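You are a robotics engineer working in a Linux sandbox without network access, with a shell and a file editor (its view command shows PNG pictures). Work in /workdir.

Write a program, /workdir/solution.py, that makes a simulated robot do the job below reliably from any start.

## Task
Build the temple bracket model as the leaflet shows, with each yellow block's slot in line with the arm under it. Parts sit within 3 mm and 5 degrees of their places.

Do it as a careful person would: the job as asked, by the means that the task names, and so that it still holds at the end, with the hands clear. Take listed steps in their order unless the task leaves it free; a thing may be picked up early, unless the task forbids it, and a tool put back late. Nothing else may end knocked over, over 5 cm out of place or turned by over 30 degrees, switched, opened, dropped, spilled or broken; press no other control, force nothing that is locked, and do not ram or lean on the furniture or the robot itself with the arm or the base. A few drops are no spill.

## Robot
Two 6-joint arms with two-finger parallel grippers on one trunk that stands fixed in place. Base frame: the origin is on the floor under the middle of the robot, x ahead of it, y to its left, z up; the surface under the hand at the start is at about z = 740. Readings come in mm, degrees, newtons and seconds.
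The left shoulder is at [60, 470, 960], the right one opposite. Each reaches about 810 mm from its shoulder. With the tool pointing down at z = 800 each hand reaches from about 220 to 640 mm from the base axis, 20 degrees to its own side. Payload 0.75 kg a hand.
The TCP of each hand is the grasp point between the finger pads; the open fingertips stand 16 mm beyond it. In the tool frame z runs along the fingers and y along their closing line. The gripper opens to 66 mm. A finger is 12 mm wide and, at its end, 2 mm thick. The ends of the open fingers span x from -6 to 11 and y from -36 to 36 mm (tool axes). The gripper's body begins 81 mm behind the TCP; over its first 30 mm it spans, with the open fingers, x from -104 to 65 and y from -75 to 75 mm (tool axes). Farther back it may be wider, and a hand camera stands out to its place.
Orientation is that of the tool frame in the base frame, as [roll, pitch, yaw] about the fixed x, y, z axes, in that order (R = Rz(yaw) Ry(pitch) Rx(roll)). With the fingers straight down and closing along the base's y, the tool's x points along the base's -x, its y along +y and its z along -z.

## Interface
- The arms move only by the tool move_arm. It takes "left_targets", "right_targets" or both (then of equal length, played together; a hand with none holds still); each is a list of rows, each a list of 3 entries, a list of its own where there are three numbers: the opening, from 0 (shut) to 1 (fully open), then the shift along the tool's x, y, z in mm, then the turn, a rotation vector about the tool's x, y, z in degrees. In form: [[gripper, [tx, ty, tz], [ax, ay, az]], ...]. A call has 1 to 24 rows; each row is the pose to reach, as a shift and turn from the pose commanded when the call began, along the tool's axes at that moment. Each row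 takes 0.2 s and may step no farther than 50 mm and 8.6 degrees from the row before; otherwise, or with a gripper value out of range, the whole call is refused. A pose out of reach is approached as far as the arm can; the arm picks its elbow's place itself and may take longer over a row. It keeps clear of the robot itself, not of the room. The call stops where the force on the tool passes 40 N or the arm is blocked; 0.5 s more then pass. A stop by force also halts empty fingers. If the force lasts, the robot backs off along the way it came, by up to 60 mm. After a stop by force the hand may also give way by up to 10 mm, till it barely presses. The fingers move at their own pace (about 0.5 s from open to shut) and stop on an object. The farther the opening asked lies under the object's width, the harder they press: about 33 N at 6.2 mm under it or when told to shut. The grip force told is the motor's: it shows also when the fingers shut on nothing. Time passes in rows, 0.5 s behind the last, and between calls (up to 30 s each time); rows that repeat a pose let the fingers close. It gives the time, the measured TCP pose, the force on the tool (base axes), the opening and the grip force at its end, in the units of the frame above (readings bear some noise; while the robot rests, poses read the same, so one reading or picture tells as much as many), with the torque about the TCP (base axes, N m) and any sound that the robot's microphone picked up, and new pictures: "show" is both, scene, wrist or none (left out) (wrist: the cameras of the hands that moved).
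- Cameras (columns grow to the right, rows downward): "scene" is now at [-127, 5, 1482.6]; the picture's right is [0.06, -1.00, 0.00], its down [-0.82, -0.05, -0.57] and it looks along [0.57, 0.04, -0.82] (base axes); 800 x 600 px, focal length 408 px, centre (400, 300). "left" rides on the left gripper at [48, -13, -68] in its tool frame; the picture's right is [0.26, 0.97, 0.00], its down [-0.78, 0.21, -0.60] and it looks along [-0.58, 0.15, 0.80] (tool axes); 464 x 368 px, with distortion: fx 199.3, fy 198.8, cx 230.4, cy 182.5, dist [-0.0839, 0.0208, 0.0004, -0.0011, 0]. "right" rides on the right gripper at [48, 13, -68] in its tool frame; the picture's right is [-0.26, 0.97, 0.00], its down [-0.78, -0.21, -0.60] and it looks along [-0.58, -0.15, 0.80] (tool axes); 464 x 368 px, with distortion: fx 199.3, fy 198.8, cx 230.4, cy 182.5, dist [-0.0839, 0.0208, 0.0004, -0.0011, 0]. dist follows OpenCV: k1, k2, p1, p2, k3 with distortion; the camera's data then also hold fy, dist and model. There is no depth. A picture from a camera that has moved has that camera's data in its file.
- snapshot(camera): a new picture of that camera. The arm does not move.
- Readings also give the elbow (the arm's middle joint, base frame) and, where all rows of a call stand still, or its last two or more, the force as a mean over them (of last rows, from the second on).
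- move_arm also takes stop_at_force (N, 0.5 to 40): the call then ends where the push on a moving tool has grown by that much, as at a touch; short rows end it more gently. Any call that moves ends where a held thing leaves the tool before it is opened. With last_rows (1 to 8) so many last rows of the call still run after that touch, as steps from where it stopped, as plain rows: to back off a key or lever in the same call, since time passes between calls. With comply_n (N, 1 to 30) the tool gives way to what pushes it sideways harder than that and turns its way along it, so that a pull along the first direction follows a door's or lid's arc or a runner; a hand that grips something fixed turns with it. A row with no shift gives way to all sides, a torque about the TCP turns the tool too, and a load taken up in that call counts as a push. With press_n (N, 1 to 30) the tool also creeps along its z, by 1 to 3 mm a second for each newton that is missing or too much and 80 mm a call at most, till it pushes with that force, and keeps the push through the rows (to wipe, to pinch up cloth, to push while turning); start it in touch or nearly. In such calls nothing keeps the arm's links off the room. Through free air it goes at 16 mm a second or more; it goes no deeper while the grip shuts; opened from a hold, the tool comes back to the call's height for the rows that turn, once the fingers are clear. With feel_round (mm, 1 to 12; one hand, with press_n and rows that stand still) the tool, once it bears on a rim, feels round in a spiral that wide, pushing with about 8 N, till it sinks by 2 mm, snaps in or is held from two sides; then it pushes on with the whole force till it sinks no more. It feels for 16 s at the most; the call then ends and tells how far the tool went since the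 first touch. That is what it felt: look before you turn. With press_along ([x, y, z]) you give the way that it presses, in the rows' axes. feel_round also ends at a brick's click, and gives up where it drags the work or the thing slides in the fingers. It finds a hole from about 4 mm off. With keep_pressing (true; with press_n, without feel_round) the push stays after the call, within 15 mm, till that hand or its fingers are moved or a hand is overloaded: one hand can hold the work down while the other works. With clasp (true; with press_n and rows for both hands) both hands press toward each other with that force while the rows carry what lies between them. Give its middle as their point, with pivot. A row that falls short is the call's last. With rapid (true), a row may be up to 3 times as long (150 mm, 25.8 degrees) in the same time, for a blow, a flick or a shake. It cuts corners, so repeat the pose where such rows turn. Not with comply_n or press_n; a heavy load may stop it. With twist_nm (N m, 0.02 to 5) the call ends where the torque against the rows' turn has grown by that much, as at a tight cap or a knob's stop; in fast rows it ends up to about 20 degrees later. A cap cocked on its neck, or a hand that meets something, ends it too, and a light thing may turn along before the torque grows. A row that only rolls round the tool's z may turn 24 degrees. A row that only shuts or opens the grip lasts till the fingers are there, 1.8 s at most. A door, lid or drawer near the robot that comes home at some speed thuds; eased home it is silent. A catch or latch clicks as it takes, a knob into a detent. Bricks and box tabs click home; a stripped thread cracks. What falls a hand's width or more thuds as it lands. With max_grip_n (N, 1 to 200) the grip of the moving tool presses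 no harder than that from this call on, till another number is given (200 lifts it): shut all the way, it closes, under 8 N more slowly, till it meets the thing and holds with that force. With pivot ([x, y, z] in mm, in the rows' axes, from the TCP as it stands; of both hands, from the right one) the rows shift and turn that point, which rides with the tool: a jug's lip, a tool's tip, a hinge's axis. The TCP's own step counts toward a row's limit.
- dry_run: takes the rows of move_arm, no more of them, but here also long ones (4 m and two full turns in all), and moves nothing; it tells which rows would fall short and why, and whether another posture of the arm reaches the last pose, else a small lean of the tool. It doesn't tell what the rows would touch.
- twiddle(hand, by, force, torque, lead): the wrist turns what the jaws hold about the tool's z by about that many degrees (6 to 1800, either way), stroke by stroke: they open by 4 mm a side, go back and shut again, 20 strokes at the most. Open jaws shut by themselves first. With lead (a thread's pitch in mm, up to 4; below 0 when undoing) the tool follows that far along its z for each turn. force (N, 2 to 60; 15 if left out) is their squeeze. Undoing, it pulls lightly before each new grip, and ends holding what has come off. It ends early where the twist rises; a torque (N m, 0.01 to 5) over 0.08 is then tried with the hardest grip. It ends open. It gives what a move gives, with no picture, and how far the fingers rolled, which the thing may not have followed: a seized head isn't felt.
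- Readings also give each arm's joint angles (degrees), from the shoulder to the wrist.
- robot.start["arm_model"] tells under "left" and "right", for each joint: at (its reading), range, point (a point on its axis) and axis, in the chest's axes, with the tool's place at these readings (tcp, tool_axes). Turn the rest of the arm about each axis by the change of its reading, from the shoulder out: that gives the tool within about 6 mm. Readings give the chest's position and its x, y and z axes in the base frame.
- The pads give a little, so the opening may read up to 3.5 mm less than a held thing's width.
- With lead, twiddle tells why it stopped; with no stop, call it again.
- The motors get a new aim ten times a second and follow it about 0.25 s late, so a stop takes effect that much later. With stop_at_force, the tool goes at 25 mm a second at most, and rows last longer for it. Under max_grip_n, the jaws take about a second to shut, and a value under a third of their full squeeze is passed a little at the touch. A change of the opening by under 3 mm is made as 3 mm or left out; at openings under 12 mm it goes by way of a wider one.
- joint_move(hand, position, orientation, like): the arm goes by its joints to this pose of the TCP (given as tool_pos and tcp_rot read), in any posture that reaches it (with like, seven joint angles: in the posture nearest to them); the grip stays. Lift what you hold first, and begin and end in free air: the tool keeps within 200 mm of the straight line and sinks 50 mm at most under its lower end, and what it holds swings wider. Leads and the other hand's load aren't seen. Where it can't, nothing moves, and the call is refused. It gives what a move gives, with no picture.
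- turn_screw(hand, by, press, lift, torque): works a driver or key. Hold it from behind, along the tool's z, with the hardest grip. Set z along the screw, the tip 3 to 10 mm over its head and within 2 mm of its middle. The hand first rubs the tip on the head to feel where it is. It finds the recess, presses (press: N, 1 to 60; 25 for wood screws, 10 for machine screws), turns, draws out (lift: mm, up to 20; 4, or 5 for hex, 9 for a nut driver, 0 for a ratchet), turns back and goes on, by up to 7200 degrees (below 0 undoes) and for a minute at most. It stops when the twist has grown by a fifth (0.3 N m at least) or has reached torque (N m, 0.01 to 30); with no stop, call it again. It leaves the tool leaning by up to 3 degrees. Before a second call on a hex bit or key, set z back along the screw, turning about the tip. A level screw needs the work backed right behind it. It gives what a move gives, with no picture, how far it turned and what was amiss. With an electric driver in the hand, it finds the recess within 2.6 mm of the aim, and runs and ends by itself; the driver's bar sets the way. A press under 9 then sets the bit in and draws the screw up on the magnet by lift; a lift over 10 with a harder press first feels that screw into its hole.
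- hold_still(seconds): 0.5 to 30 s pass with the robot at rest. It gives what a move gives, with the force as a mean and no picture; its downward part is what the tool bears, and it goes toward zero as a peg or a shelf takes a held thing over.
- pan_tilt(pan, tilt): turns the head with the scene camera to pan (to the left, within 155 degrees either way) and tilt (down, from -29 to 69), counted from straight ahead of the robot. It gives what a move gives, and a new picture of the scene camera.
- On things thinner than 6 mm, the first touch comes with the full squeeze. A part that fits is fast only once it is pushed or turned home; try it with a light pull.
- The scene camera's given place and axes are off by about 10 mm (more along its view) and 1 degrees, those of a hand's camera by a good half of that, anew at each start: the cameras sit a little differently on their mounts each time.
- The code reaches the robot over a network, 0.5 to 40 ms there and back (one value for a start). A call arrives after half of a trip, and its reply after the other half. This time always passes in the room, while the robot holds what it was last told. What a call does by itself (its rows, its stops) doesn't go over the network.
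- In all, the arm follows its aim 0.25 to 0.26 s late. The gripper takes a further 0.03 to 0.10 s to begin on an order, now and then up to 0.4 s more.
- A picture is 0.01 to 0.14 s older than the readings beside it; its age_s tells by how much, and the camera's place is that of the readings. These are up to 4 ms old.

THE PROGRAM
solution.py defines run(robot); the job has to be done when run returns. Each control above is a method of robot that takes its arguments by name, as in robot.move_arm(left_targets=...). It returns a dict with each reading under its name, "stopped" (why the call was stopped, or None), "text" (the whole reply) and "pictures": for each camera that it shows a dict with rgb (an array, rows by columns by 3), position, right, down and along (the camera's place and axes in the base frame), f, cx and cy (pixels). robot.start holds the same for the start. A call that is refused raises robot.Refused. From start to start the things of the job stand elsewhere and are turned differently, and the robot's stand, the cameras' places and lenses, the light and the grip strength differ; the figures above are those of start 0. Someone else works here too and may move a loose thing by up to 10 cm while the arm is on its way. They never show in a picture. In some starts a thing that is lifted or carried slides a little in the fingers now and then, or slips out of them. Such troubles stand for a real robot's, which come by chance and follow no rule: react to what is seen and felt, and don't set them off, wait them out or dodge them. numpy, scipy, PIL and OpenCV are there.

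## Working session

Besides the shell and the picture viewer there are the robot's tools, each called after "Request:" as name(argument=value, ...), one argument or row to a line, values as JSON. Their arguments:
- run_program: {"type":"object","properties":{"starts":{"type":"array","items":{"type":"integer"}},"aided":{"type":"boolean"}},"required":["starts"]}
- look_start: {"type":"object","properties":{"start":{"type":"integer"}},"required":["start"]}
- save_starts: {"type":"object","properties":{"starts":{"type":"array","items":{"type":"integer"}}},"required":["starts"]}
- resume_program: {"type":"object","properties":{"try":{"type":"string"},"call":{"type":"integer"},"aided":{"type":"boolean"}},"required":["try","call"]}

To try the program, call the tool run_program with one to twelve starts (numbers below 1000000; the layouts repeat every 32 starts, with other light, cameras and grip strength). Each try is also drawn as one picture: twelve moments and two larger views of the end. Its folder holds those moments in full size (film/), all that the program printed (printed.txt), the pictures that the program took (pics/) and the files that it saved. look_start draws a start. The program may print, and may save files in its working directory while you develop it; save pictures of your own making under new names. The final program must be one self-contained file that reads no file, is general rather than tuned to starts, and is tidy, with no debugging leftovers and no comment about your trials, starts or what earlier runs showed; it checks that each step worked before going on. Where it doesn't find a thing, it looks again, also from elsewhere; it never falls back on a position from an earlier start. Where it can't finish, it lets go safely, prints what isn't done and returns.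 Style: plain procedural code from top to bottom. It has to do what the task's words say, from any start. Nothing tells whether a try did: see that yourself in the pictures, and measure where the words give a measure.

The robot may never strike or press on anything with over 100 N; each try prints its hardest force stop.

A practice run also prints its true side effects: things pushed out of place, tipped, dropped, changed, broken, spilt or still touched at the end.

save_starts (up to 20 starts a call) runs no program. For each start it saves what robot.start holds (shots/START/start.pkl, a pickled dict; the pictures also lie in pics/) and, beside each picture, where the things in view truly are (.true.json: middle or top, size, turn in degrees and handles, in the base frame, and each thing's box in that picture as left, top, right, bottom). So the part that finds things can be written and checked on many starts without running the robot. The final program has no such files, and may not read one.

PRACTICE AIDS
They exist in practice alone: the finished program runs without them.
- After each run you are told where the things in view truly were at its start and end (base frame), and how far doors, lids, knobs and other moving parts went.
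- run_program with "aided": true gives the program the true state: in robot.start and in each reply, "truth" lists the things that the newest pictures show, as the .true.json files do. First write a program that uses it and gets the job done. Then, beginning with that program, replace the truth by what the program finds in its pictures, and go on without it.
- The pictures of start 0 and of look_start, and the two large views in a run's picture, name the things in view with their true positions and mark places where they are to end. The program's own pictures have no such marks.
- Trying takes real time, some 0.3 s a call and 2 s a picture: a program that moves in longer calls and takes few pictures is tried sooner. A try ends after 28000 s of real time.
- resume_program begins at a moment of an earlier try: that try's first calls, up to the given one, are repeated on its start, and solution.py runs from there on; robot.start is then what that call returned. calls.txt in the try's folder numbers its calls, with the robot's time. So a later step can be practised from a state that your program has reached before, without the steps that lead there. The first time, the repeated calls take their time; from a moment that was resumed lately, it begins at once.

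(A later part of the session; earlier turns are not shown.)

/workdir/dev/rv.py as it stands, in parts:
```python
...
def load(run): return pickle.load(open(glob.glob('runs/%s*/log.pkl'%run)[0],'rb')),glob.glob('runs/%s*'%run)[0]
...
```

```bash
cd /workdir && cat dev/wrap.py dev/rv.py dev/h.py dev/fitpar.py dev/u3.py dev/mk.sh; cat runs/015_start1/trace.txt | cut -c1-220 | tail -120
```

```text
# ======== dev wrapper
import pickle as _pk, time as _tm, traceback as _tb
np.set_printoptions(precision=1, suppress=True, linewidth=220)
_LOG = []; _OUT = []; _S = dict(call=0, depth=0, clock=0)
def _p(*a): _OUT.append('[%d %.0f] ' % (_S['call'], _S['clock']) + ' '.join(str(x) for x in a))
def _state():
    return {n: {k: (v.copy() if isinstance(v, np.ndarray) else v) for k, v in t.items() if k != 'shape'} for n, t in WORLD.items()}
def _short(n): return n.replace('the ', '').replace(' block on ', '/').replace('short ', 's').replace('middle ', 'm').replace('long ', 'l').replace('block ', 'k').replace('blue', 'B').replace('green', 'G').replace(' ', '')
class _Robot:
    def __init__(s, r): s.r = r; s.start = r.start; s.Refused = r.Refused
    def __getattr__(s, name):
        def f(**k):
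            rep = getattr(s.r, name)(**k); _S['call'] += 1; _S['clock'] = rep.get('clock', _S['clock'])
            for p in rep.get('pictures', {}).values(): p['call'] = _S['call']
            if rep.get('truth'): _LOG.append(('truth', _S['call'], rep['truth']))
            if rep.get('stopped'): _p('STOPPED', rep['text'][:200].replace('\n', '|'))
            if 'sound' in rep.get('text', '').lower() or 'heard' in rep.get('text', '').lower(): _p('SOUND', [l for l in rep['text'].split('\n') if 'sound' in l.lower() or 'heard' in l.lower()])
            return rep
        return f
def _slim(p): return {k: v for k, v in p.items() if k not in ('image', 'matches', 'rgb')}
_explain = explain
def explain(pictures, suspect=None):
    before = _state(); T0 = {p['camera']: pose_of(p['camera']) for p in pictures}; t = _tm.process_time()
    rep = _explain(pictures, suspect)
    _LOG.append(('look', [_slim(p) for p in pictures], before, _state(), suspect, rep))
    _p('  look', *[(h[0], str(as_vector(inverse(T) @ pose_of(h)))) for h, T in T0.items()], '%.1fs' % (_tm.process_time() - t),
       ' '.join('%s:%d/%.2f' % (_short(n), r['expected'], r['share']) for n, r in rep.items() if r['expected'] > 8 and (r['share'] < .75 or n == suspect or WORLD[n]['on'] in HANDS)))
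    return rep
_discover = discover
def discover(picture, *a, **k):
    before = _state(); _discover(picture, *a, **k)
    _LOG.append(('discover', [_slim(picture)], before, _state(), a, None))
    _p('  discover', picture['camera'], [(_short(n), str(as_vector(pose_of(n))[[0, 1, 5]])) for n in WORLD if n not in before])
_glide = glide
def glide(robot, hand, T):
    d = T[:3, 3] - pose_of(hand)[:3, 3]; _glide(robot, hand, T)
    _p('    glide', d, 'err', offset_from(T, pose_of(hand)))
_nudge = nudge
def nudge(robot, name, T, slack, free=True):
    d = T[:3, 3] - pose_of(name)[:3, 3]; _nudge(robot, name, T, slack, free)
    _p('    nudge', d, 'err', offset_from(T, pose_of(name)), '' if free else 'contact')
_follow = follow
def follow(robot, hand, route, free=True):
    q0 = WORLD[hand]['joints']; _follow(robot, hand, route, free)
    _LOG.append(('move', hand, q0, route[-1], WORLD[hand]['joints'], backward(hand, WORLD[hand]['command']), len(route), free))
_misfit = misfit
def misfit(part, seat):
    m = _misfit(part, seat); _p('   misfit', as_vector(inverse(seat) @ pose_of(part)), 'side %.1f' % m[0]); return m
_plan = plan
def plan(c, seat):
    t = _tm.process_time(); _LOG.append(('plan', _S['call'], _state(), list(c), seat)); r = _plan(c, seat); G = r[3]
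    _p(' plan', r[0], as_vector(pose_of(r[0]))[[0, 1, 5]], 'cost %.1f' % r[1], r[2], 'tcp', G[:3, 3], 'z', G[:3, 2], 'relay', None if r[5] is None else as_vector(r[5])[[0, 1, 5]], '%.1fs' % (_tm.process_time() - t))
    return r
def _traced(name, show=lambda *a: ''):
    f = globals()[name]
    def g(robot, *a, **k):
        _p(name, show(*a)); _LOG.append(('call', _S['call'], name, _state(), a))
        try: return f(robot, *a, **k)
        except Setback as e:
            _p('SETBACK in', name, e); raise
    globals()[name] = g
for _n in ('pick', 'set_down', 'insert', 'release', 'seated', 'recover', 'find_parts', 'find_bearings'): _traced(_n)
_traced('build_step', lambda *a: '=========== ' + a[0])
_traced('travel', lambda h, T: (h, str(T[:3, 3]), str(joints_for(h, T))))
_run = run
def run(robot):
    try: _run(_Robot(robot))
    except Exception:
        _p(_tb.format_exc()); print(_tb.format_exc()[-600:])
    finally:
        _LOG.append(('end', _S['call'], _state()))
        open('trace.txt', 'w').write('\n'.join(_OUT) + '\n'); _pk.dump(_LOG, open('log.pkl', 'wb'))
        print('placed', sum('base' in lineage(n) for n in things()) - 1, 'calls', _S['call'], 'cpu %.0f' % _tm.process_time())
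"""replay viewer: rv.py RUN call [call...]  (suffix r: refit with the present code)"""
from h import *
from PIL import Image
def load(run): return pickle.load(open(glob.glob('runs/%s*/log.pkl'%run)[0],'rb')),glob.glob('runs/%s*'%run)[0]
def set_world(W):
    WORLD.clear()
    for n,t in W.items():
        WORLD[n]={k:(v.copy() if isinstance(v,np.ndarray) else v) for k,v in t.items()}
        if 'kind' in t: WORLD[n]['shape']=SHAPES[t['kind']]
_files={}
def picture_of(d,L,p):
    if d not in _files:
        _files[d]=[(f,json.load(open(f))) for f in sorted(glob.glob(d+'/pics/*.json')) if 'true' not in f]
    order=list(dict.fromkeys((q['call'],q['camera']) for l in L if l[0] in('look','discover') for q in l[1]))
    c=[f for f,j in _files[d] if f.endswith(p['camera']+'.json') and length(np.array(j['position'])-p['position'])<.15 and length(np.array(j['along'])-p['along'])<.002]
    return prepared({**p,'rgb':np.array(Image.open(c[-1][:-5]+'.png').convert('RGB'))},p['camera'])
def entry(L,call,kind='look'):
    return [l for l in L if l[0]==kind and l[1][0]['call']>=call][0]
if __name__=='__main__':
    L,d=load(sys.argv[1]); ims=[]
    for a in sys.argv[2:]:
        l=entry(L,int(a.rstrip('rdbn')),'discover' if 'd' in a else 'look'); P=[picture_of(d,L,p) for p in l[1]]
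        if 'r' in a: set_world(l[2]); print(fmt(explain(P,l[4])))
        else: set_world(l[2 if 'b' in a else 3])
        ims+=[overlay(p) if 'n' not in a else cv2.resize(p['rgb'],None,fx=2,fy=2,interpolation=cv2.INTER_CUBIC) for p in P]
    mont(ims,'pics/a.png',2 if len(ims)<5 else 3,1 if len(ims)<3 else .8 if len(ims)<5 else .66)
import sys,glob,pickle,json,time
sys.path.insert(0,'/workdir/dev')
import numpy as np, cv2
np.set_printoptions(precision=2,suppress=True,linewidth=200)
for _f in sorted(glob.glob('/workdir/src/p*.py')): exec(compile(open(_f).read(),_f,'exec'),globals())
if 'GRIPS' not in globals(): GRIPS={k:1 for k in SHAPES if SHAPES[k]['colour'] not in (None,'grey','dark')}
from m2 import pics
from mont import mont
def overlay(picture,names=None,scale=2,reach=2):
    names=names or in_view([picture])
    im=cv2.resize(picture['rgb'],None,fx=scale,fy=scale,interpolation=cv2.INTER_CUBIC)
    if not names: return im
    points,along,owner,colour,outline,trust=visible_edges(picture,seen_bodies(picture,names),len(names))
    if len(points):
        pixels=project(picture,points)
        tangent = project(picture, points + 0.05 * along) - pixels
        across = tangent[:, ::-1] * (-1, 1) / length(tangent)[:, None]
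        off,w=find_edges(picture,pixels,across,colour,outline,reach)
        for p,o,ww,ol in zip(pixels,off,w,outline):
            good=abs(o)<.9 and ww>.08
            c=((0,255,255) if ol else (255,255,255)) if good else ((255,0,255) if ol else (120,120,255))
            cv2.circle(im,tuple(((p+.5)*scale*16-8).astype(int).tolist()),10,c,-1,cv2.LINE_AA,4)
    return im
def fmt(rep): return ' '.join('%s:%d/%.2f'%(n,r['expected'],r['share']) for n,r in rep.items())
"""joint fit of shape parameters; views = list of (picture, saved WORLD)"""
from h import *
import copy
from scipy.spatial import cKDTree
def save_world(): return {n:{k:(v.copy() if isinstance(v,np.ndarray) else v) for k,v in t.items()} for n,t in WORLD.items()}
def load_world(W): WORLD.clear(); WORLD.update(W)
def fit_params(views,build,par,reaches,sig=3,free=None):
    free=free or list(par)
    for reach in reaches:
        S=build(par); D={}
        for k in free:
            S2=build({**par,k:par[k]+1e-3})
            for kind in S:
                a=S[kind]['points']; b=S2[kind]['points']
                d=(b[cKDTree(b).query(a)[1]]-a)/1e-3; d[length(d)>5]=0
                D.setdefault(kind,[]).append(d)
        SHAPES.update(S)
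        H=np.eye(len(free))/sig**2; g=np.zeros(len(free)); res=[]
        for pictures,W in views:
            load_world(W)
            for n in things(): WORLD[n]['shape']=SHAPES[WORLD[n]['kind']]
            names=in_view(pictures)
            adjust(pictures,names,(reach,))
            nodes=list(dict.fromkeys(n for name in [p['camera'] for p in pictures]+names for n in lineage(name)))
            sizes=[len(WORLD[n]['offset']) for n in nodes]; N=sum(sizes)
            span={n:slice(e-s,e) for n,s,e in zip(nodes,sizes,np.cumsum(sizes))}
            motion={n:np.zeros((6,N)) for n in nodes}
            for n,s in zip(nodes,sizes):
                back=inverse(pose_of(n)); own=np.array([as_vector(pose_of(n,0.01*u)@back)/0.01 for u in np.eye(s)]).T
                for r in nodes:
                    if n in lineage(r): motion[r][:,span[n]]=own
            prior=block_diag(*[np.linalg.inv(WORLD[n]['doubt']) for n in nodes])
            A=block_diag(prior,np.zeros((len(free),)*2)); b=np.r_[-prior@np.concatenate([WORLD[n]['offset'] for n in nodes]),np.zeros(len(free))]
            for p in pictures:
                pts,along,owner,colour,outline,trust=visible_edges(p,seen_bodies(p,names),len(names))
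                px=project(p,pts); tg=project(p,pts+.05*along)-px; ac=tg[:,::-1]*(-1,1)/length(tg)[:,None]
                off,w=find_edges(p,px,ac,colour,outline,reach); cam=camera_of(p)
                rate=np.stack([((project(p,pts+.02*a)-px)*ac).sum(1)/.02 for a in np.eye(3)],1)@cam[:3,:3].T
                wp=apply(cam,pts); r6=np.c_[rate,np.radians(np.cross(wp,rate))]
                sc=max(.4,reach/4); w=.2*w*trust/sc**2/(1+(off/sc)**2)**1.5
                for i,n in enumerate(names):
                    m=owner==i
                    if not m.any(): continue
                    kind=WORLD[n]['kind']; Jp=np.zeros((m.sum(),len(free)))
                    if kind in S:
                        T=pose_of(n); idx=cKDTree(S[kind]['points']).query(apply(inverse(T),wp[m]))[1]
                        Jp=np.stack([((d[idx]@T[:3,:3].T)*rate[m]).sum(1) for d in D[kind]],1); res+=list(off[m])
                    J=np.c_[r6[m]@(motion[n]-motion[p['camera']]),Jp]
                    A+=J.T@(J*w[m,None]); b+=J.T@(w[m]*off[m])
            K=A[N:,:N]@np.linalg.inv(A[:N,:N]); H+=A[N:,N:]-K@A[:N,N:]; g+=b[N:]-K@b[:N]
        d=np.linalg.solve(H,g)
        for k,x in zip(free,d): par[k]=round(par[k]+float(x),3)
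        print(reach,len(res),np.median(np.abs(res)).round(2),{k:round(par[k],2) for k in free})
    print('sd',dict(zip(free,np.sqrt(np.diag(np.linalg.inv(H))).round(2).tolist())))
    SHAPES.update(build(par))
    return par
from u1 import *
from fitpar import *
def build(P):
    return {'base':solid([plate(P['w'],P['r'],P['h']),loft((P['h'],P['a']),(P['top'],P['b']))],'grey'),
            'holder':solid([plate(P['hw'],P['hr'],P['hh']),loft((P['hh'],P['ha']),(P['htop'],P['hb']))],'grey')}
par=dict(w=55,r=5,h=8,a=32.3,top=26.3,b=26.3,hw=28,hr=5.5,hh=3,ha=17,htop=21,hb=16)
SHAPES.update(build(par))
views=[]
for run in sorted(x[:-8] for x in glob.glob('runs/008_*/log.pkl')):
    P,truth=setup(run); p,a,b=scene(P)
    WORLD['base']['doubt']=np.diag([3,3,.01,.01,.01,1.])**2
    for n in loose_parts():
        if WORLD[n]['kind']=='column':
            add_thing('holder',None,pose(pose_of(n)[:3,3]*(1,1,0)+(0,0,740)),[3,3,.1,.1,.1,2],'holder')
            WORLD[n].update(on='holder',home=pose((0,0,5)),doubt=np.diag([.3,.3,1,.2,.2,1])**2)
    done=set()
    for t,h,p,r in P[1:]:
        take_readings(r); p=prepared(p,h)
        if h not in done: calibrate(p); done.add(h)
        rep=explain([p],[in_view([p])]); discover(p,('yellow','green'))
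        if t!='fing': views.append(([p],save_world()))
par=fit_params(views,build,par,(3,3,2,2,2,2,2,2))
ims=[]
for pictures,W in views[:5]+views[-5:]:
    load_world(W); ims.append(overlay(pictures[0]))
mont([ims[i] for i in (5,6,7,8)],'pics/a.png',2,1)
#!/bin/bash
cd /workdir; cat src/p*.py > solution.py
[ "$1" != final ] && cat dev/wrap.py >> solution.py
[ -n "$2" ] && echo "$2" >> solution.py
python3 -c "exec(open('solution.py').read())" && wc -l solution.py
[149 166]     nudge [-0.4 -0.6  1.1] err [ 1.1 -0.1 -1.7  1.2 -0.  -0.1] 
[150 167]     nudge [-1.1  0.1  1.7] err [-0.2 -1.  -1.8  0.4  0.6 -0.2] 
[151 168]     nudge [0.2 1.  1.8] err [ 0.5  1.5 -1.   1.   0.5 -0.4] 
[152 169]     nudge [-0.5 -1.5  1. ] err [ 0.8  0.9 -1.5  0.8  0.4 -0.2] 
[154 171]     glide [ 0.  0. 35.] err [-0.5  0.6 -2.   0.2  0.3  0.3]
[155 171]   look ('l', '[-0.1  0.3  0.3  0.   0.  -0.1]') 0.2s column1:148/0.72
[155 171] insert 
[155 171] travel ('left', '[448.6  31.7 861. ]', '[-51.8  59.3  43.2  14.8  65.6 -57.6]')
[158 177]   look ('l', '[ 1.5 -2.1 -0.8 -0.  -0.2  0.2]') 0.2s lB1:93/0.52 column1:149/0.62
[158 177]    misfit [-3.8 -1.3 37.7  0.2  0.6  0.2] side 3.8
[159 178]     glide [  3.1   1.5 -16.7] err [-0.7  1.  -0.2  0.1  0.2  0.1]
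[160 179]     nudge [ 1.  -1.2  0.2] err [ 0.6  1.   0.   0.1 -0.1  0.1] 
[161 180]     nudge [-0.6 -1.  -0. ] err [-1.6  0.  -0.5 -0.2  0.4  0.2] 
[162 180]     nudge [ 1.6 -0.   0.5] err [-0.3 -0.  -0.3 -0.2  0.1  0.2] 
[163 180]   look ('l', '[ 0.3 -0.1 -0.2  0.  -0.1  0. ]') 0.2s lB1:66/0.58 column1:150/0.68
[163 180]    misfit [-0.6 -0.1 20.7 -0.1  0.1  0.3] side 0.6
[164 181]     nudge [ 0.6  0.1 -6.7] err [-0.5 -0.1  0.6  0.   0.2  0.1] contact
[165 181]   look ('l', '[ 0.2  0.1  0.  -0.  -0.  -0. ]') 0.2s lB1:64/0.59 column1:143/0.70
[165 181]    misfit [-0.7 -0.  14.6  0.1  0.2  0.3] side 0.7
[166 182]     nudge [ 0.7  0.  -9. ] err [-0.5 -0.1  0.4  0.1  0.2  0.1] contact
[167 182]   look ('l', '[-0.2 -0.2 -0.  -0.   0.   0. ]') 0.1s lB1:57/0.56 column1:150/0.80
[167 182]    misfit [-0.5 -0.1  6.1  0.2  0.3  0.2] side 0.5
[168 183]     nudge [ 0.5  0.1 -5.1] err [-0.5 -0.3  2.1  0.3  0.2  0.1] contact
[169 183]   look ('l', '[-0.   0.2 -0.1 -0.1  0.  -0.1]') 0.1s lB1:54/0.57 column1:151/0.78
[169 183]    misfit [-0.5 -0.   3.2  0.4  0.3  0.3] side 0.5
[170 184]     nudge [ 0.5  0.  -2.2] err [-0.5 -0.   2.2  0.4  0.3  0.3] contact
[171 184]   look ('l', '[ 0.   0.   0.1  0.   0.  -0. ]') 0.1s lB1:54/0.57 column1:150/0.79
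[171 184]    misfit [-0.6  0.   3.2  0.4  0.3  0.4] side 0.6
[172 185]     nudge [ 0.6 -0.  -3.7] err [-0.7 -0.2  1.9  0.4  0.3  0.6] contact
[173 185]   look ('l', '[-0.2  0.1  0.   0.  -0.   0.1]') 0.1s lB1:54/0.60 column1:150/0.82
[173 185]    misfit [-0.5 -0.1  1.5  0.4  0.3  0.6] side 0.5
[173 185] release 
[175 188]     glide [ 0.  0. 38.] err [-0.3  0.5 -1.   0.1  0.1  0. ]
[175 188] seated 
[176 188]   look ('l', '[ 0.3 -0.5  0.1 -0.   0.   0. ]') 0.1s lB1:87/0.49 column:68/1.00
[176 188]    misfit [-1.3  0.5 -2.   0.3  2.6 -0.2] side 1.3
[176 188]  plan the column [449.2  32.5  -0.2] cost 0.0 left tcp [-0.9  0.  72.5] z [ 0.3  0.  -0.9] relay None 0.1s
[176 188] pick 
[176 188] travel ('left', '[451.6  32.1 884.5]', '[-50.5  59.5  37.8  11.7  71.6 -54.1]')
[178 189]   look ('l', '[-0.5 -0.  -0.6  0.   0.1  0.1]') 0.1s lB1:104/0.49 k11:11/0.55 column:72/0.97
[179 190]     glide [  0.8  -0.8 -22.3] err [ 0.7 -0.5  0.4 -0.1  0.  -0.1]
[180 190]   look ('l', '[ 0.1  0.1  0.2 -0.  -0.  -0.1]') 0.1s lB1:87/0.52 column:96/0.97
[181 192]     glide [ -1.    0.4 -36.6] err [ 0.1  0.1  1.  -0.2 -0.3  0.3]
[182 192]   look ('l', '[ 0.2  0.3  0.5 -0.1 -0.2 -0.1]') 0.1s lB1:57/0.56
[184 194]     glide [ 0.  0. 35.] err [-0.4  1.  -0.8 -0.1  0.1  0.1]
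[185 194]   look ('l', '[ 0.2 -0.1  0.1  0.1 -0.   0. ]') 0.2s lB1:92/0.51 column1:149/0.68
[185 194] insert 
[185 194] travel ('left', '[449.5  31.5 861.8]', '[-51.4  59.9  41.9  14.4  66.9 -56.9]')
[187 196]   look ('l', '[ 0.1 -0.3 -0.2  0.   0.  -0. ]') 0.2s lB1:91/0.52 column1:149/0.69
[187 196]    misfit [-1.2 -1.1 37.3 -0.3  0.2  0.1] side 1.2
[188 197]     glide [  1.    0.7 -16.3] err [-1.6  0.6 -3.3  0.3  0.4  0.2]
[189 197]     nudge [ 2.1 -1.   3.3] err [ 0.1 -0.9 -0.1 -0.1 -0.1  0.1] 
[190 198]     nudge [-0.1  0.9  0.1] err [-0.5  1.3  0.1  0.3 -0.   0.1] 
[191 199]     nudge [ 0.5 -1.3 -0.1] err [-0.5 -1.1  0.6 -0.1 -0.   0.2] 
[192 200]     nudge [ 0.5  1.1 -0.6] err [ 0.6  1.1  0.9  0.3 -0.2  0.1] 
[193 200]     nudge [-0.6 -1.1 -0.9] err [ 0.9 -0.8  1.9 -0.  -0.2  0.1] 
[194 201]     nudge [-0.9  0.8 -1.9] err [-1.7  0.   1.6  0.1  0.4  0.3] 
[195 202]     nudge [ 1.7 -0.  -1.6] err [-0.3 -0.3  2.7  0.   0.1  0.2] 
[196 203]     nudge [ 0.3  0.3 -2.7] err [0.1 0.6 0.1 0.3 0.  0.1] 
[197 203]   look ('l', '[-0.3  0.2 -0.3 -0.1  0.   0. ]') 0.2s lB1:67/0.57 column1:150/0.71
[197 203]    misfit [ 0.1  0.9 21.5  0.5  0.   0.3] side 0.9
[198 204]     nudge [-0.1 -0.9 -7.5] err [-0.8 -0.2 -0.8  0.6  0.4  0.2] contact
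[199 204]   look ('l', '[-0.1  0.2  0.  -0.1 -0.1 -0. ]') 0.1s lB1:65/0.57 column1:146/0.76
[199 204]    misfit [-0.7  0.1 13.1  0.6  0.5  0.3] side 0.7
[200 205]     nudge [ 0.7 -0.1 -9. ] err [-0.2  0.5 -0.5  0.9  0.6  0. ] contact
[201 205]   look ('l', '[ 0.3 -0.4 -0.1 -0.  -0.  -0. ]') 0.1s lB1:58/0.57 column1:149/0.80
[201 205]    misfit [-0.5  0.2  3.5  1.   0.6 -0. ] side 0.5
[202 205]     nudge [ 0.5 -0.2 -2.5] err [-0.3 -0.1 -0.6  0.9  0.6  0.4] contact
[203 205]   look ('l', '[0.1 0.3 0.2 0.  0.  0. ]') 0.1s lB1:57/0.56 column1:151/0.82
[203 205]    misfit [-0.3  0.2  0.2  0.9  0.5  0.5] side 0.3
[203 205] release 
[205 208]     glide [ 0.  0. 38.] err [ 0.6 -1.4  0.2 -0.3 -0.1  0.1]
[205 208] seated 
[206 208]   look ('l', '[-0.5 -0.3 -0.1  0.   0.1  0. ]') 0.1s lB1:89/0.50 column:60/0.99
[206 208]    misfit [-0.9 -0.3 -2.4 -0.1  2.7 -0.2] side 0.9
[206 208]  plan the column [449.6  31.7  -0.2] cost 0.0 left tcp [-0.9  0.  72.5] z [ 0.3  0.  -0.9] relay None 0.1s
[206 208] pick 
[206 208] travel ('left', '[452.1  31.9 884.1]', '[-50.4  59.4  38.2  11.5  71.1 -54.2]')
[208 209]   look ('l', '[-0.2 -0.  -0.2 -0.   0.  -0. ]') 0.1s lB1:101/0.48 column:71/0.92
[209 210]     glide [  0.2   1.5 -26.3] err [-1.2 -0.4 -0.1 -0.2  0.  -0.4]
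[210 210]   look ('l', '[ 0.4  0.2  0.3 -0.  -0.1 -0. ]') 0.1s lB1:92/0.51 column:92/0.99
[211 212]     glide [  1.7  -0.  -36.6] err [-0.3 -1.3  2.7 -0.   0.1  0.1]
[212 212]   look ('l', '[-0.   0.3  0.   0.  -0.  -0.1]') 0.1s lB1:55/0.57
[213 213]     nudge [ 0.3  1.3 -1.9] err [-0.6  0.7 -0.6 -0.   0.9 -0.3] 
[215 216]     glide [ 0.  0. 35.] err [-0.1  0.3 -0.5 -0.1  0.1 -0.1]
[216 216]   look ('l', '[ 0.1 -0.3  0.1 -0.1 -0.1 -0. ]') 0.2s lB1:93/0.50 column1:150/0.43
[216 216] SETBACK in pick the column 1 is not seen in the fingers
[216 216] SETBACK in build_step the column 1 is not seen in the fingers
[216 216] recover 
[217 217]     glide [ 0.  0. 40.] err [ 0.1 -0.9 -1.1 -0.   0.1  0.1]
[217 217] find_parts 
[217 217] travel ('left', '[ 230.  470. 1010.]', '[  0.8 -21.  117.9  -2.6  82.7   0.1]')
[220 225]   discover scene []
[221 226]   discover scene []
[222 227]   discover scene []
[223 228]   discover scene []
[223 228] build_step =========== the column
[223 228] SETBACK in build_step no column was found
[223 228] recover 
[223 228] find_parts 
[224 230]   discover scene []
[225 231]   discover scene []
[226 232]   discover scene []
[227 233]   discover scene []
[227 233] build_step =========== the column
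[227 233] SETBACK in build_step no column was found
[227 233] recover 
[227 233] find_parts 
[228 234]   discover scene []
[229 236]   discover scene []
[230 237]   discover scene []
[231 238]   discover scene []
[231 238] build_step =========== the column
[231 238] SETBACK in build_step no column was found
[231 238] recover 
[231 238] find_parts 
[232 239]   discover scene []
[233 241]   discover scene []
[234 242]   discover scene []
[235 243]   discover scene []
```

View /workdir/start0/pics/000_scene.png

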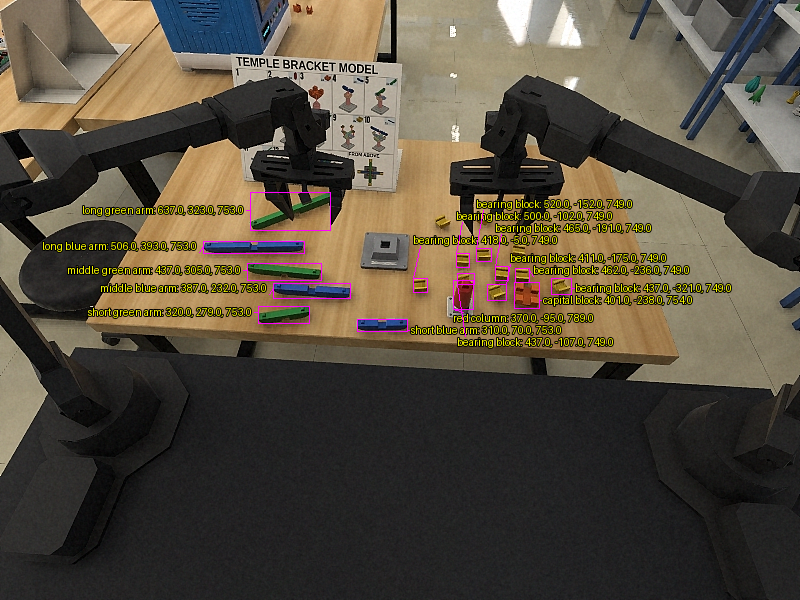

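```bash
cd /workdir && python3 dev/rv.py 015 163n 163 203 206 && head -c 2500 runs/015_start1/printed.txt; ls runs/015_start1; cat dev/mont.py
```

```text
the column: the column 1 is not seen in the fingers
the column: no column was found
the column: no column was found
the column: no column was found
placed 0 calls 235 cpu 14
calls.txt
film
film.png
log.pkl
pics
printed.txt
solution.py
trace.txt
import sys
from PIL import Image, ImageDraw
def mont(files,out,cols=3,scale=1.0,rot=True,crop=None):
    ims=[]
    for f in files:
        im=Image.open(f).convert('RGB') if isinstance(f,str) else Image.fromarray(f)
        if crop: im=im.crop(crop)
        if rot: im=im.rotate(180)
        im=im.resize((int(im.width*scale),int(im.height*scale)),Image.BICUBIC)
        if isinstance(f,str): ImageDraw.Draw(im).text((2,2),f.split('/')[-1],fill=(0,255,255))
        ims.append(im)
    w=max(i.width for i in ims);h=max(i.height for i in ims)
    W=Image.new('RGB',(w*cols,h*((len(ims)+cols-1)//cols)))
    for i,im in enumerate(ims): W.paste(im,((i%cols)*w,(i//cols)*h))
    W.save(out)
if __name__=='__main__':
    mont(sys.argv[5:],sys.argv[1],int(sys.argv[2]),float(sys.argv[3]),int(sys.argv[4]))
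```

View /workdir/pics/a.png

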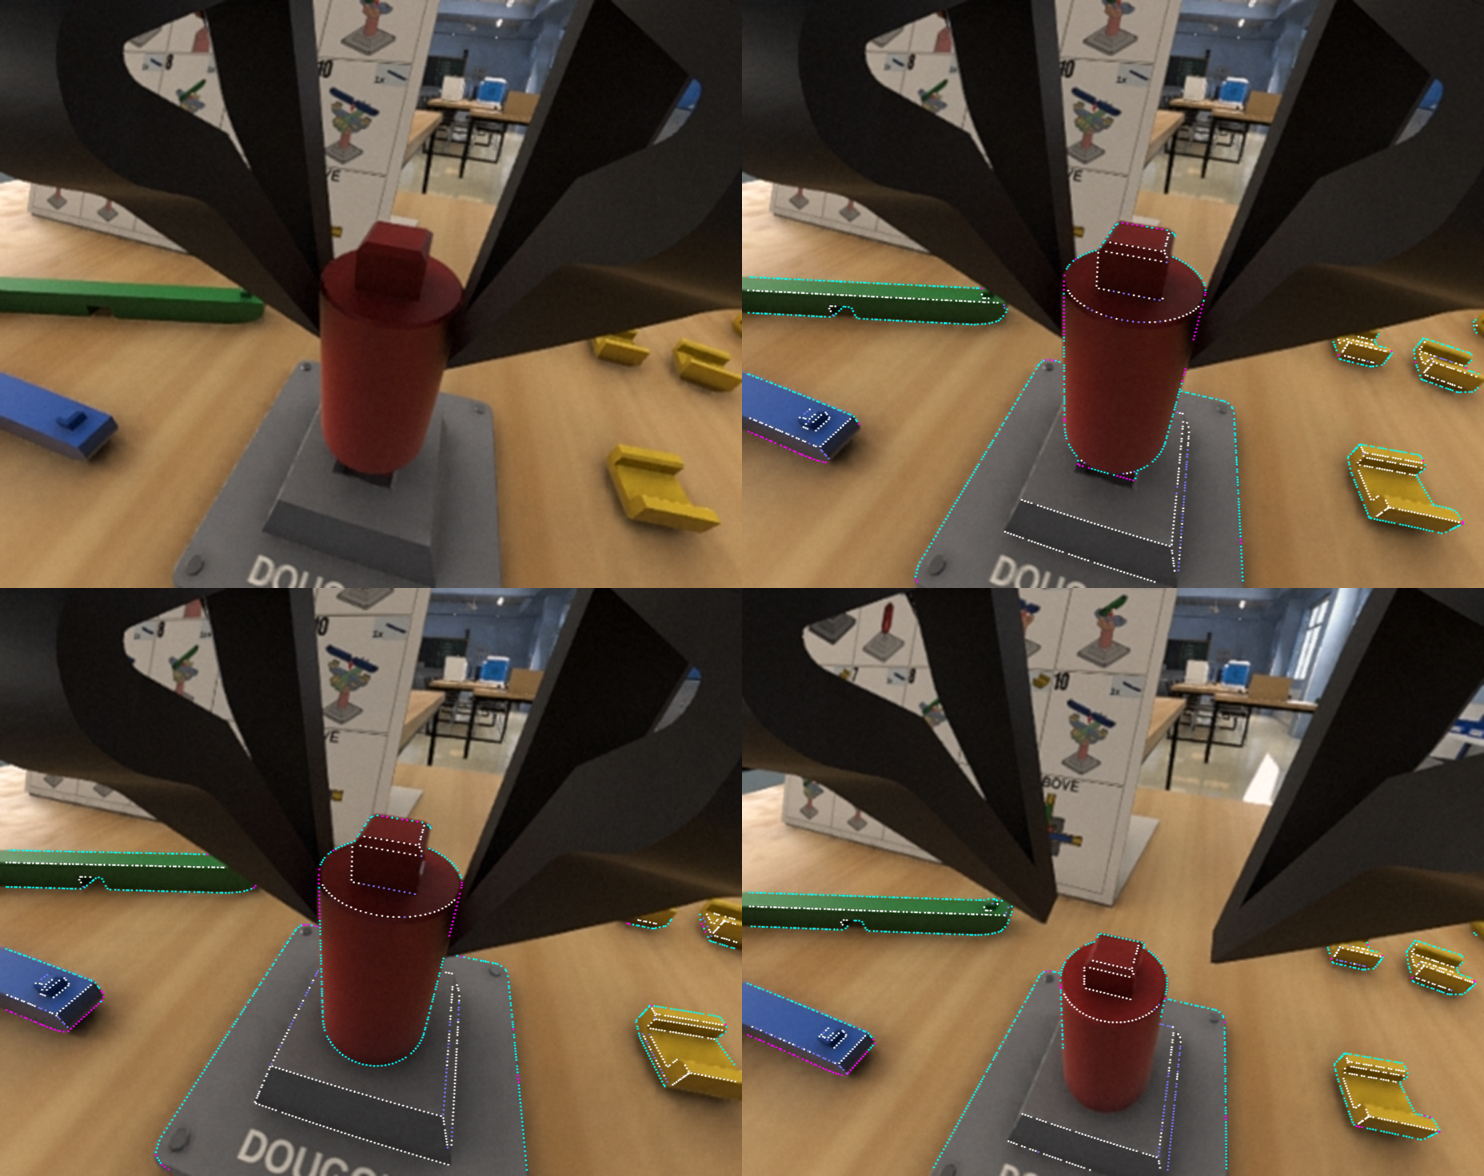

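```bash
cd /workdir && cat > dev/w1.py <<'E'
from rv import *
L,d=load('015')
seen=set()
for l in L:
    if l[0]=='truth':
        for t in l[2]:
            if 'column' in t['name'] or 'base' in t['name']:
                s=json.dumps({k:v for k,v in t.items() if 'box' not in k})
                if s not in seen: seen.add(s); print(l[1],s[:200])
E
python3 dev/w1.py | head -70
```

```text
1 {"name": "red column", "centre": [320.0, -145.0, 789.0], "size": [34.0, 36.0, 88.0], "yaw": -90.0, "tilt": 0, "foot_top_z": [745.0, 833.0]}
46 {"name": "red column", "centre": [320.0, -146.0, 789.0], "size": [34.0, 36.0, 88.0], "yaw": -90.0, "tilt": 0, "foot_top_z": [745.0, 833.0]}
47 {"name": "red column", "centre": [320.0, -145.0, 823.0], "size": [34.0, 36.0, 88.0], "yaw": -90.0, "tilt": 0, "foot_top_z": [779.0, 867.0]}
49 {"name": "red column", "centre": [377.0, -68.0, 863.0], "size": [34.0, 36.0, 88.0], "yaw": -57.0, "tilt": 14, "foot_top_z": [815.0, 911.0]}
50 {"name": "red column", "centre": [464.0, 22.0, 868.0], "size": [34.0, 36.0, 88.0], "yaw": -4.0, "tilt": 1, "foot_top_z": [823.0, 912.0]}
51 {"name": "red column", "centre": [471.0, 26.0, 828.0], "size": [34.0, 36.0, 88.0], "yaw": 0.0, "tilt": 2, "foot_top_z": [783.0, 872.0]}
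53 {"name": "red column", "centre": [470.0, 29.0, 811.0], "size": [34.0, 36.0, 88.0], "yaw": 0.0, "tilt": 1, "foot_top_z": [766.0, 855.0]}
54 {"name": "red column", "centre": [469.0, 28.0, 811.0], "size": [34.0, 36.0, 88.0], "yaw": 0.0, "tilt": 1, "foot_top_z": [767.0, 855.0]}
55 {"name": "red column", "centre": [468.0, 29.0, 813.0], "size": [34.0, 36.0, 88.0], "yaw": 0.0, "tilt": 1, "foot_top_z": [768.0, 857.0]}
56 {"name": "red column", "centre": [471.0, 28.0, 814.0], "size": [34.0, 36.0, 88.0], "yaw": 0.0, "tilt": 1, "foot_top_z": [770.0, 859.0]}
57 {"name": "red column", "centre": [469.0, 30.0, 816.0], "size": [34.0, 36.0, 88.0], "yaw": 0.0, "tilt": 1, "foot_top_z": [771.0, 860.0]}
58 {"name": "red column", "centre": [470.0, 29.0, 815.0], "size": [34.0, 36.0, 88.0], "yaw": 0.0, "tilt": 1, "foot_top_z": [771.0, 860.0]}
61 {"name": "red column", "centre": [468.0, 30.0, 816.0], "size": [34.0, 36.0, 88.0], "yaw": 0.0, "tilt": 1, "foot_top_z": [771.0, 860.0]}
63 {"name": "red column", "centre": [469.0, 29.0, 815.0], "size": [34.0, 36.0, 88.0], "yaw": 0.0, "tilt": 1, "foot_top_z": [771.0, 860.0]}
64 {"name": "red column", "centre": [470.0, 30.0, 816.0], "size": [34.0, 36.0, 88.0], "yaw": 0.0, "tilt": 1, "foot_top_z": [772.0, 861.0]}
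65 {"name": "red column", "centre": [471.0, 30.0, 816.0], "size": [34.0, 36.0, 88.0], "yaw": 0.0, "tilt": 1, "foot_top_z": [771.0, 860.0]}
67 {"name": "red column", "centre": [472.0, 30.0, 812.0], "size": [34.0, 36.0, 88.0], "yaw": -1.0, "tilt": 2, "foot_top_z": [768.0, 857.0]}
68 {"name": "red column", "centre": [472.0, 30.0, 812.0], "size": [34.0, 36.0, 88.0], "yaw": -1.0, "tilt": 2, "foot_top_z": [767.0, 857.0]}
69 {"name": "red column", "centre": [469.0, 28.0, 816.0], "size": [34.0, 36.0, 88.0], "yaw": 0.0, "tilt": 1, "foot_top_z": [772.0, 860.0]}
70 {"name": "red column", "centre": [471.0, 30.0, 818.0], "size": [34.0, 36.0, 88.0], "yaw": -1.0, "tilt": 1, "foot_top_z": [774.0, 863.0]}
71 {"name": "red column", "centre": [469.0, 28.0, 817.0], "size": [34.0, 36.0, 88.0], "yaw": 0.0, "tilt": 1, "foot_top_z": [773.0, 861.0]}
73 {"name": "red column", "centre": [469.0, 29.0, 817.0], "size": [34.0, 36.0, 88.0], "yaw": 0.0, "tilt": 1, "foot_top_z": [773.0, 862.0]}
74 {"name": "red column", "centre": [471.0, 30.0, 818.0], "size": [34.0, 36.0, 88.0], "yaw": -1.0, "tilt": 1, "foot_top_z": [773.0, 862.0]}
75 {"name": "red column", "centre": [470.0, 28.0, 817.0], "size": [34.0, 36.0, 88.0], "yaw": 0.0, "tilt": 1, "foot_top_z": [773.0, 861.0]}
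76 {"name": "red column", "centre": [470.0, 28.0, 818.0], "size": [34.0, 36.0, 88.0], "yaw": 0.0, "tilt": 1, "foot_top_z": [773.0, 862.0]}
78 {"name": "red column", "centre": [470.0, 30.0, 819.0], "size": [34.0, 36.0, 88.0], "yaw": -1.0, "tilt": 1, "foot_top_z": [775.0, 864.0]}
79 {"name": "red column", "centre": [470.0, 29.0, 818.0], "size": [34.0, 36.0, 88.0], "yaw": 0.0, "tilt": 1, "foot_top_z": [774.0, 863.0]}
80 {"name": "red column", "centre": [470.0, 30.0, 816.0], "size": [34.0, 36.0, 88.0], "yaw": -1.0, "tilt": 1, "foot_top_z": [771.0, 860.0]}
81 {"name": "red column", "centre": [470.0, 29.0, 816.0], "size": [34.0, 36.0, 88.0], "yaw": 0.0, "tilt": 1, "foot_top_z": [772.0, 861.0]}
82 {"name": "red column", "centre": [470.0, 30.0, 817.0], "size": [34.0, 36.0, 88.0], "yaw": -1.0, "tilt": 1, "foot_top_z": [772.0, 861.0]}
84 {"name": "red column", "centre": [470.0, 30.0, 809.0], "size": [34.0, 36.0, 88.0], "yaw": -1.0, "tilt": 1, "foot_top_z": [764.0, 853.0]}
86 {"name": "red column", "centre": [471.0, 31.0, 807.0], "size": [34.0, 36.0, 88.0], "yaw": 0.0, "tilt": 2, "foot_top_z": [762.0, 852.0]}
87 {"name": "red column", "centre": [471.0, 31.0, 807.0], "size": [34.0, 36.0, 88.0], "yaw": 0.0, "tilt": 2, "foot_top_z": [762.0, 851.0]}
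88 {"name": "red column", "centre": [472.0, 32.0, 824.0], "size": [34.0, 36.0, 88.0], "yaw": 0.0, "tilt": 1, "foot_top_z": [780.0, 869.0]}
89 {"name": "red column", "centre": [470.0, 30.0, 818.0], "size": [34.0, 36.0, 88.0], "yaw": 0.0, "tilt": 2, "foot_top_z": [773.0, 863.0]}
91 {"name": "red column", "centre": [470.0, 29.0, 812.0], "size": [34.0, 36.0, 88.0], "yaw": 0.0, "tilt": 2, "foot_top_z": [767.0, 856.0]}
93 {"name": "red column", "centre": [470.0, 31.0, 803.0], "size": [34.0, 36.0, 88.0], "yaw": 0.0, "tilt": 2, "foot_top_z": [758.0, 847.0]}
95 {"name": "red column", "centre": [470.0, 31.0, 799.0], "size": [34.0, 36.0, 88.0], "yaw": 0.0, "tilt": 2, "foot_top_z": [754.0, 844.0]}
97 {"name": "red column", "centre": [470.0, 31.0, 822.0], "size": [34.0, 36.0, 88.0], "yaw": 0.0, "tilt": 1, "foot_top_z": [778.0, 867.0]}
98 {"name": "red column", "centre": [469.0, 29.0, 816.0], "size": [34.0, 36.0, 88.0], "yaw": 0.0, "tilt": 2, "foot_top_z": [772.0, 861.0]}
99 {"name": "red column", "centre": [471.0, 29.0, 817.0], "size": [34.0, 36.0, 88.0], "yaw": 0.0, "tilt": 2, "foot_top_z": [772.0, 861.0]}
100 {"name": "red column", "centre": [471.0, 31.0, 817.0], "size": [34.0, 36.0, 88.0], "yaw": 0.0, "tilt": 1, "foot_top_z": [773.0, 862.0]}
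103 {"name": "red column", "centre": [470.0, 30.0, 810.0], "size": [34.0, 36.0, 88.0], "yaw": 0.0, "tilt": 2, "foot_top_z": [765.0, 854.0]}
105 {"name": "red column", "centre": [470.0, 31.0, 798.0], "size": [34.0, 36.0, 88.0], "yaw": 0.0, "tilt": 2, "foot_top_z": [753.0, 843.0]}
107 {"name": "red column", "centre": [470.0, 31.0, 800.0], "size": [34.0, 36.0, 88.0], "yaw": 0.0, "tilt": 2, "foot_top_z": [755.0, 844.0]}
108 {"name": "red column", "centre": [470.0, 31.0, 799.0], "size": [34.0, 36.0, 88.0], "yaw": 0.0, "tilt": 2, "foot_top_z": [755.0, 844.0]}
110 {"name": "red column", "centre": [470.0, 30.0, 795.0], "size": [34.0, 36.0, 88.0], "yaw": 0.0, "tilt": 0, "foot_top_z": [751.0, 839.0]}
124 {"name": "red column", "centre": [470.0, 31.0, 828.0], "size": [34.0, 36.0, 88.0], "yaw": 0.0, "tilt": 0, "foot_top_z": [784.0, 872.0]}
125 {"name": "red column", "centre": [470.0, 30.0, 828.0], "size": [34.0, 36.0, 88.0], "yaw": 0.0, "tilt": 0, "foot_top_z": [784.0, 872.0]}
126 {"name": "red column", "centre": [470.0, 32.0, 832.0], "size": [34.0, 36.0, 88.0], "yaw": -1.0, "tilt": 2, "foot_top_z": [787.0, 877.0]}
128 {"name": "red column", "centre": [469.0, 31.0, 815.0], "size": [34.0, 36.0, 88.0], "yaw": -1.0, "tilt": 2, "foot_top_z": [771.0, 860.0]}
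129 {"name": "red column", "centre": [469.0, 30.0, 814.0], "size": [34.0, 36.0, 88.0], "yaw": -1.0, "tilt": 2, "foot_top_z": [770.0, 859.0]}
131 {"name": "red column", "centre": [469.0, 30.0, 810.0], "size": [34.0, 36.0, 88.0], "yaw": -1.0, "tilt": 2, "foot_top_z": [765.0, 854.0]}
133 {"name": "red column", "centre": [469.0, 30.0, 809.0], "size": [34.0, 36.0, 88.0], "yaw": -1.0, "tilt": 2, "foot_top_z": [764.0, 853.0]}
135 {"name": "red column", "centre": [469.0, 30.0, 800.0], "size": [34.0, 36.0, 88.0], "yaw": -1.0, "tilt": 2, "foot_top_z": [755.0, 844.0]}
137 {"name": "red column", "centre": [469.0, 30.0, 798.0], "size": [34.0, 36.0, 88.0], "yaw": -1.0, "tilt": 2, "foot_top_z": [753.0, 843.0]}
138 {"name": "red column", "centre": [469.0, 30.0, 798.0], "size": [34.0, 36.0, 88.0], "yaw": -1.0, "tilt": 2, "foot_top_z": [753.0, 842.0]}
154 {"name": "red column", "centre": [470.0, 30.0, 828.0], "size": [34.0, 36.0, 88.0], "yaw": 0.0, "tilt": 1, "foot_top_z": [784.0, 872.0]}
156 {"name": "red column", "centre": [464.0, 33.0, 829.0], "size": [34.0, 36.0, 88.0], "yaw": 71.0, "tilt": 4, "foot_top_z": [783.0, 874.0]}
157 {"name": "red column", "centre": [465.0, 29.0, 833.0], "size": [34.0, 36.0, 88.0], "yaw": 90.0, "tilt": 2, "foot_top_z": [788.0, 878.0]}
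159 {"name": "red column", "centre": [468.0, 31.0, 816.0], "size": [34.0, 36.0, 88.0], "yaw": 90.0, "tilt": 2, "foot_top_z": [771.0, 861.0]}
160 {"name": "red column", "centre": [469.0, 31.0, 816.0], "size": [34.0, 36.0, 88.0], "yaw": 90.0, "tilt": 3, "foot_top_z": [772.0, 861.0]}
161 {"name": "red column", "centre": [467.0, 30.0, 816.0], "size": [34.0, 36.0, 88.0], "yaw": 90.0, "tilt": 2, "foot_top_z": [771.0, 861.0]}
162 {"name": "red column", "centre": [468.0, 30.0, 816.0], "size": [34.0, 36.0, 88.0], "yaw": 90.0, "tilt": 2, "foot_top_z": [772.0, 861.0]}
164 {"name": "red column", "centre": [468.0, 30.0, 810.0], "size": [34.0, 36.0, 88.0], "yaw": 90.0, "tilt": 2, "foot_top_z": [765.0, 855.0]}
166 {"name": "red column", "centre": [469.0, 30.0, 801.0], "size": [34.0, 36.0, 88.0], "yaw": 89.0, "tilt": 2, "foot_top_z": [757.0, 846.0]}
168 {"name": "red column", "centre": [469.0, 30.0, 799.0], "size": [34.0, 36.0, 88.0], "yaw": 89.0, "tilt": 2, "foot_top_z": [754.0, 843.0]}
170 {"name": "red column", "centre": [469.0, 30.0, 798.0], "size": [34.0, 36.0, 88.0], "yaw": 89.0, "tilt": 2, "foot_top_z": [754.0, 843.0]}
172 {"name": "red column", "centre": [469.0, 29.0, 797.0], "size": [34.0, 36.0, 88.0], "yaw": 90.0, "tilt": 2, "foot_top_z": [752.0, 842.0]}
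174 {"name": "red column", "centre": [470.0, 30.0, 795.0], "size": [34.0, 36.0, 88.0], "yaw": 90.0, "tilt": 0, "foot_top_z": [751.0, 839.0]}
```

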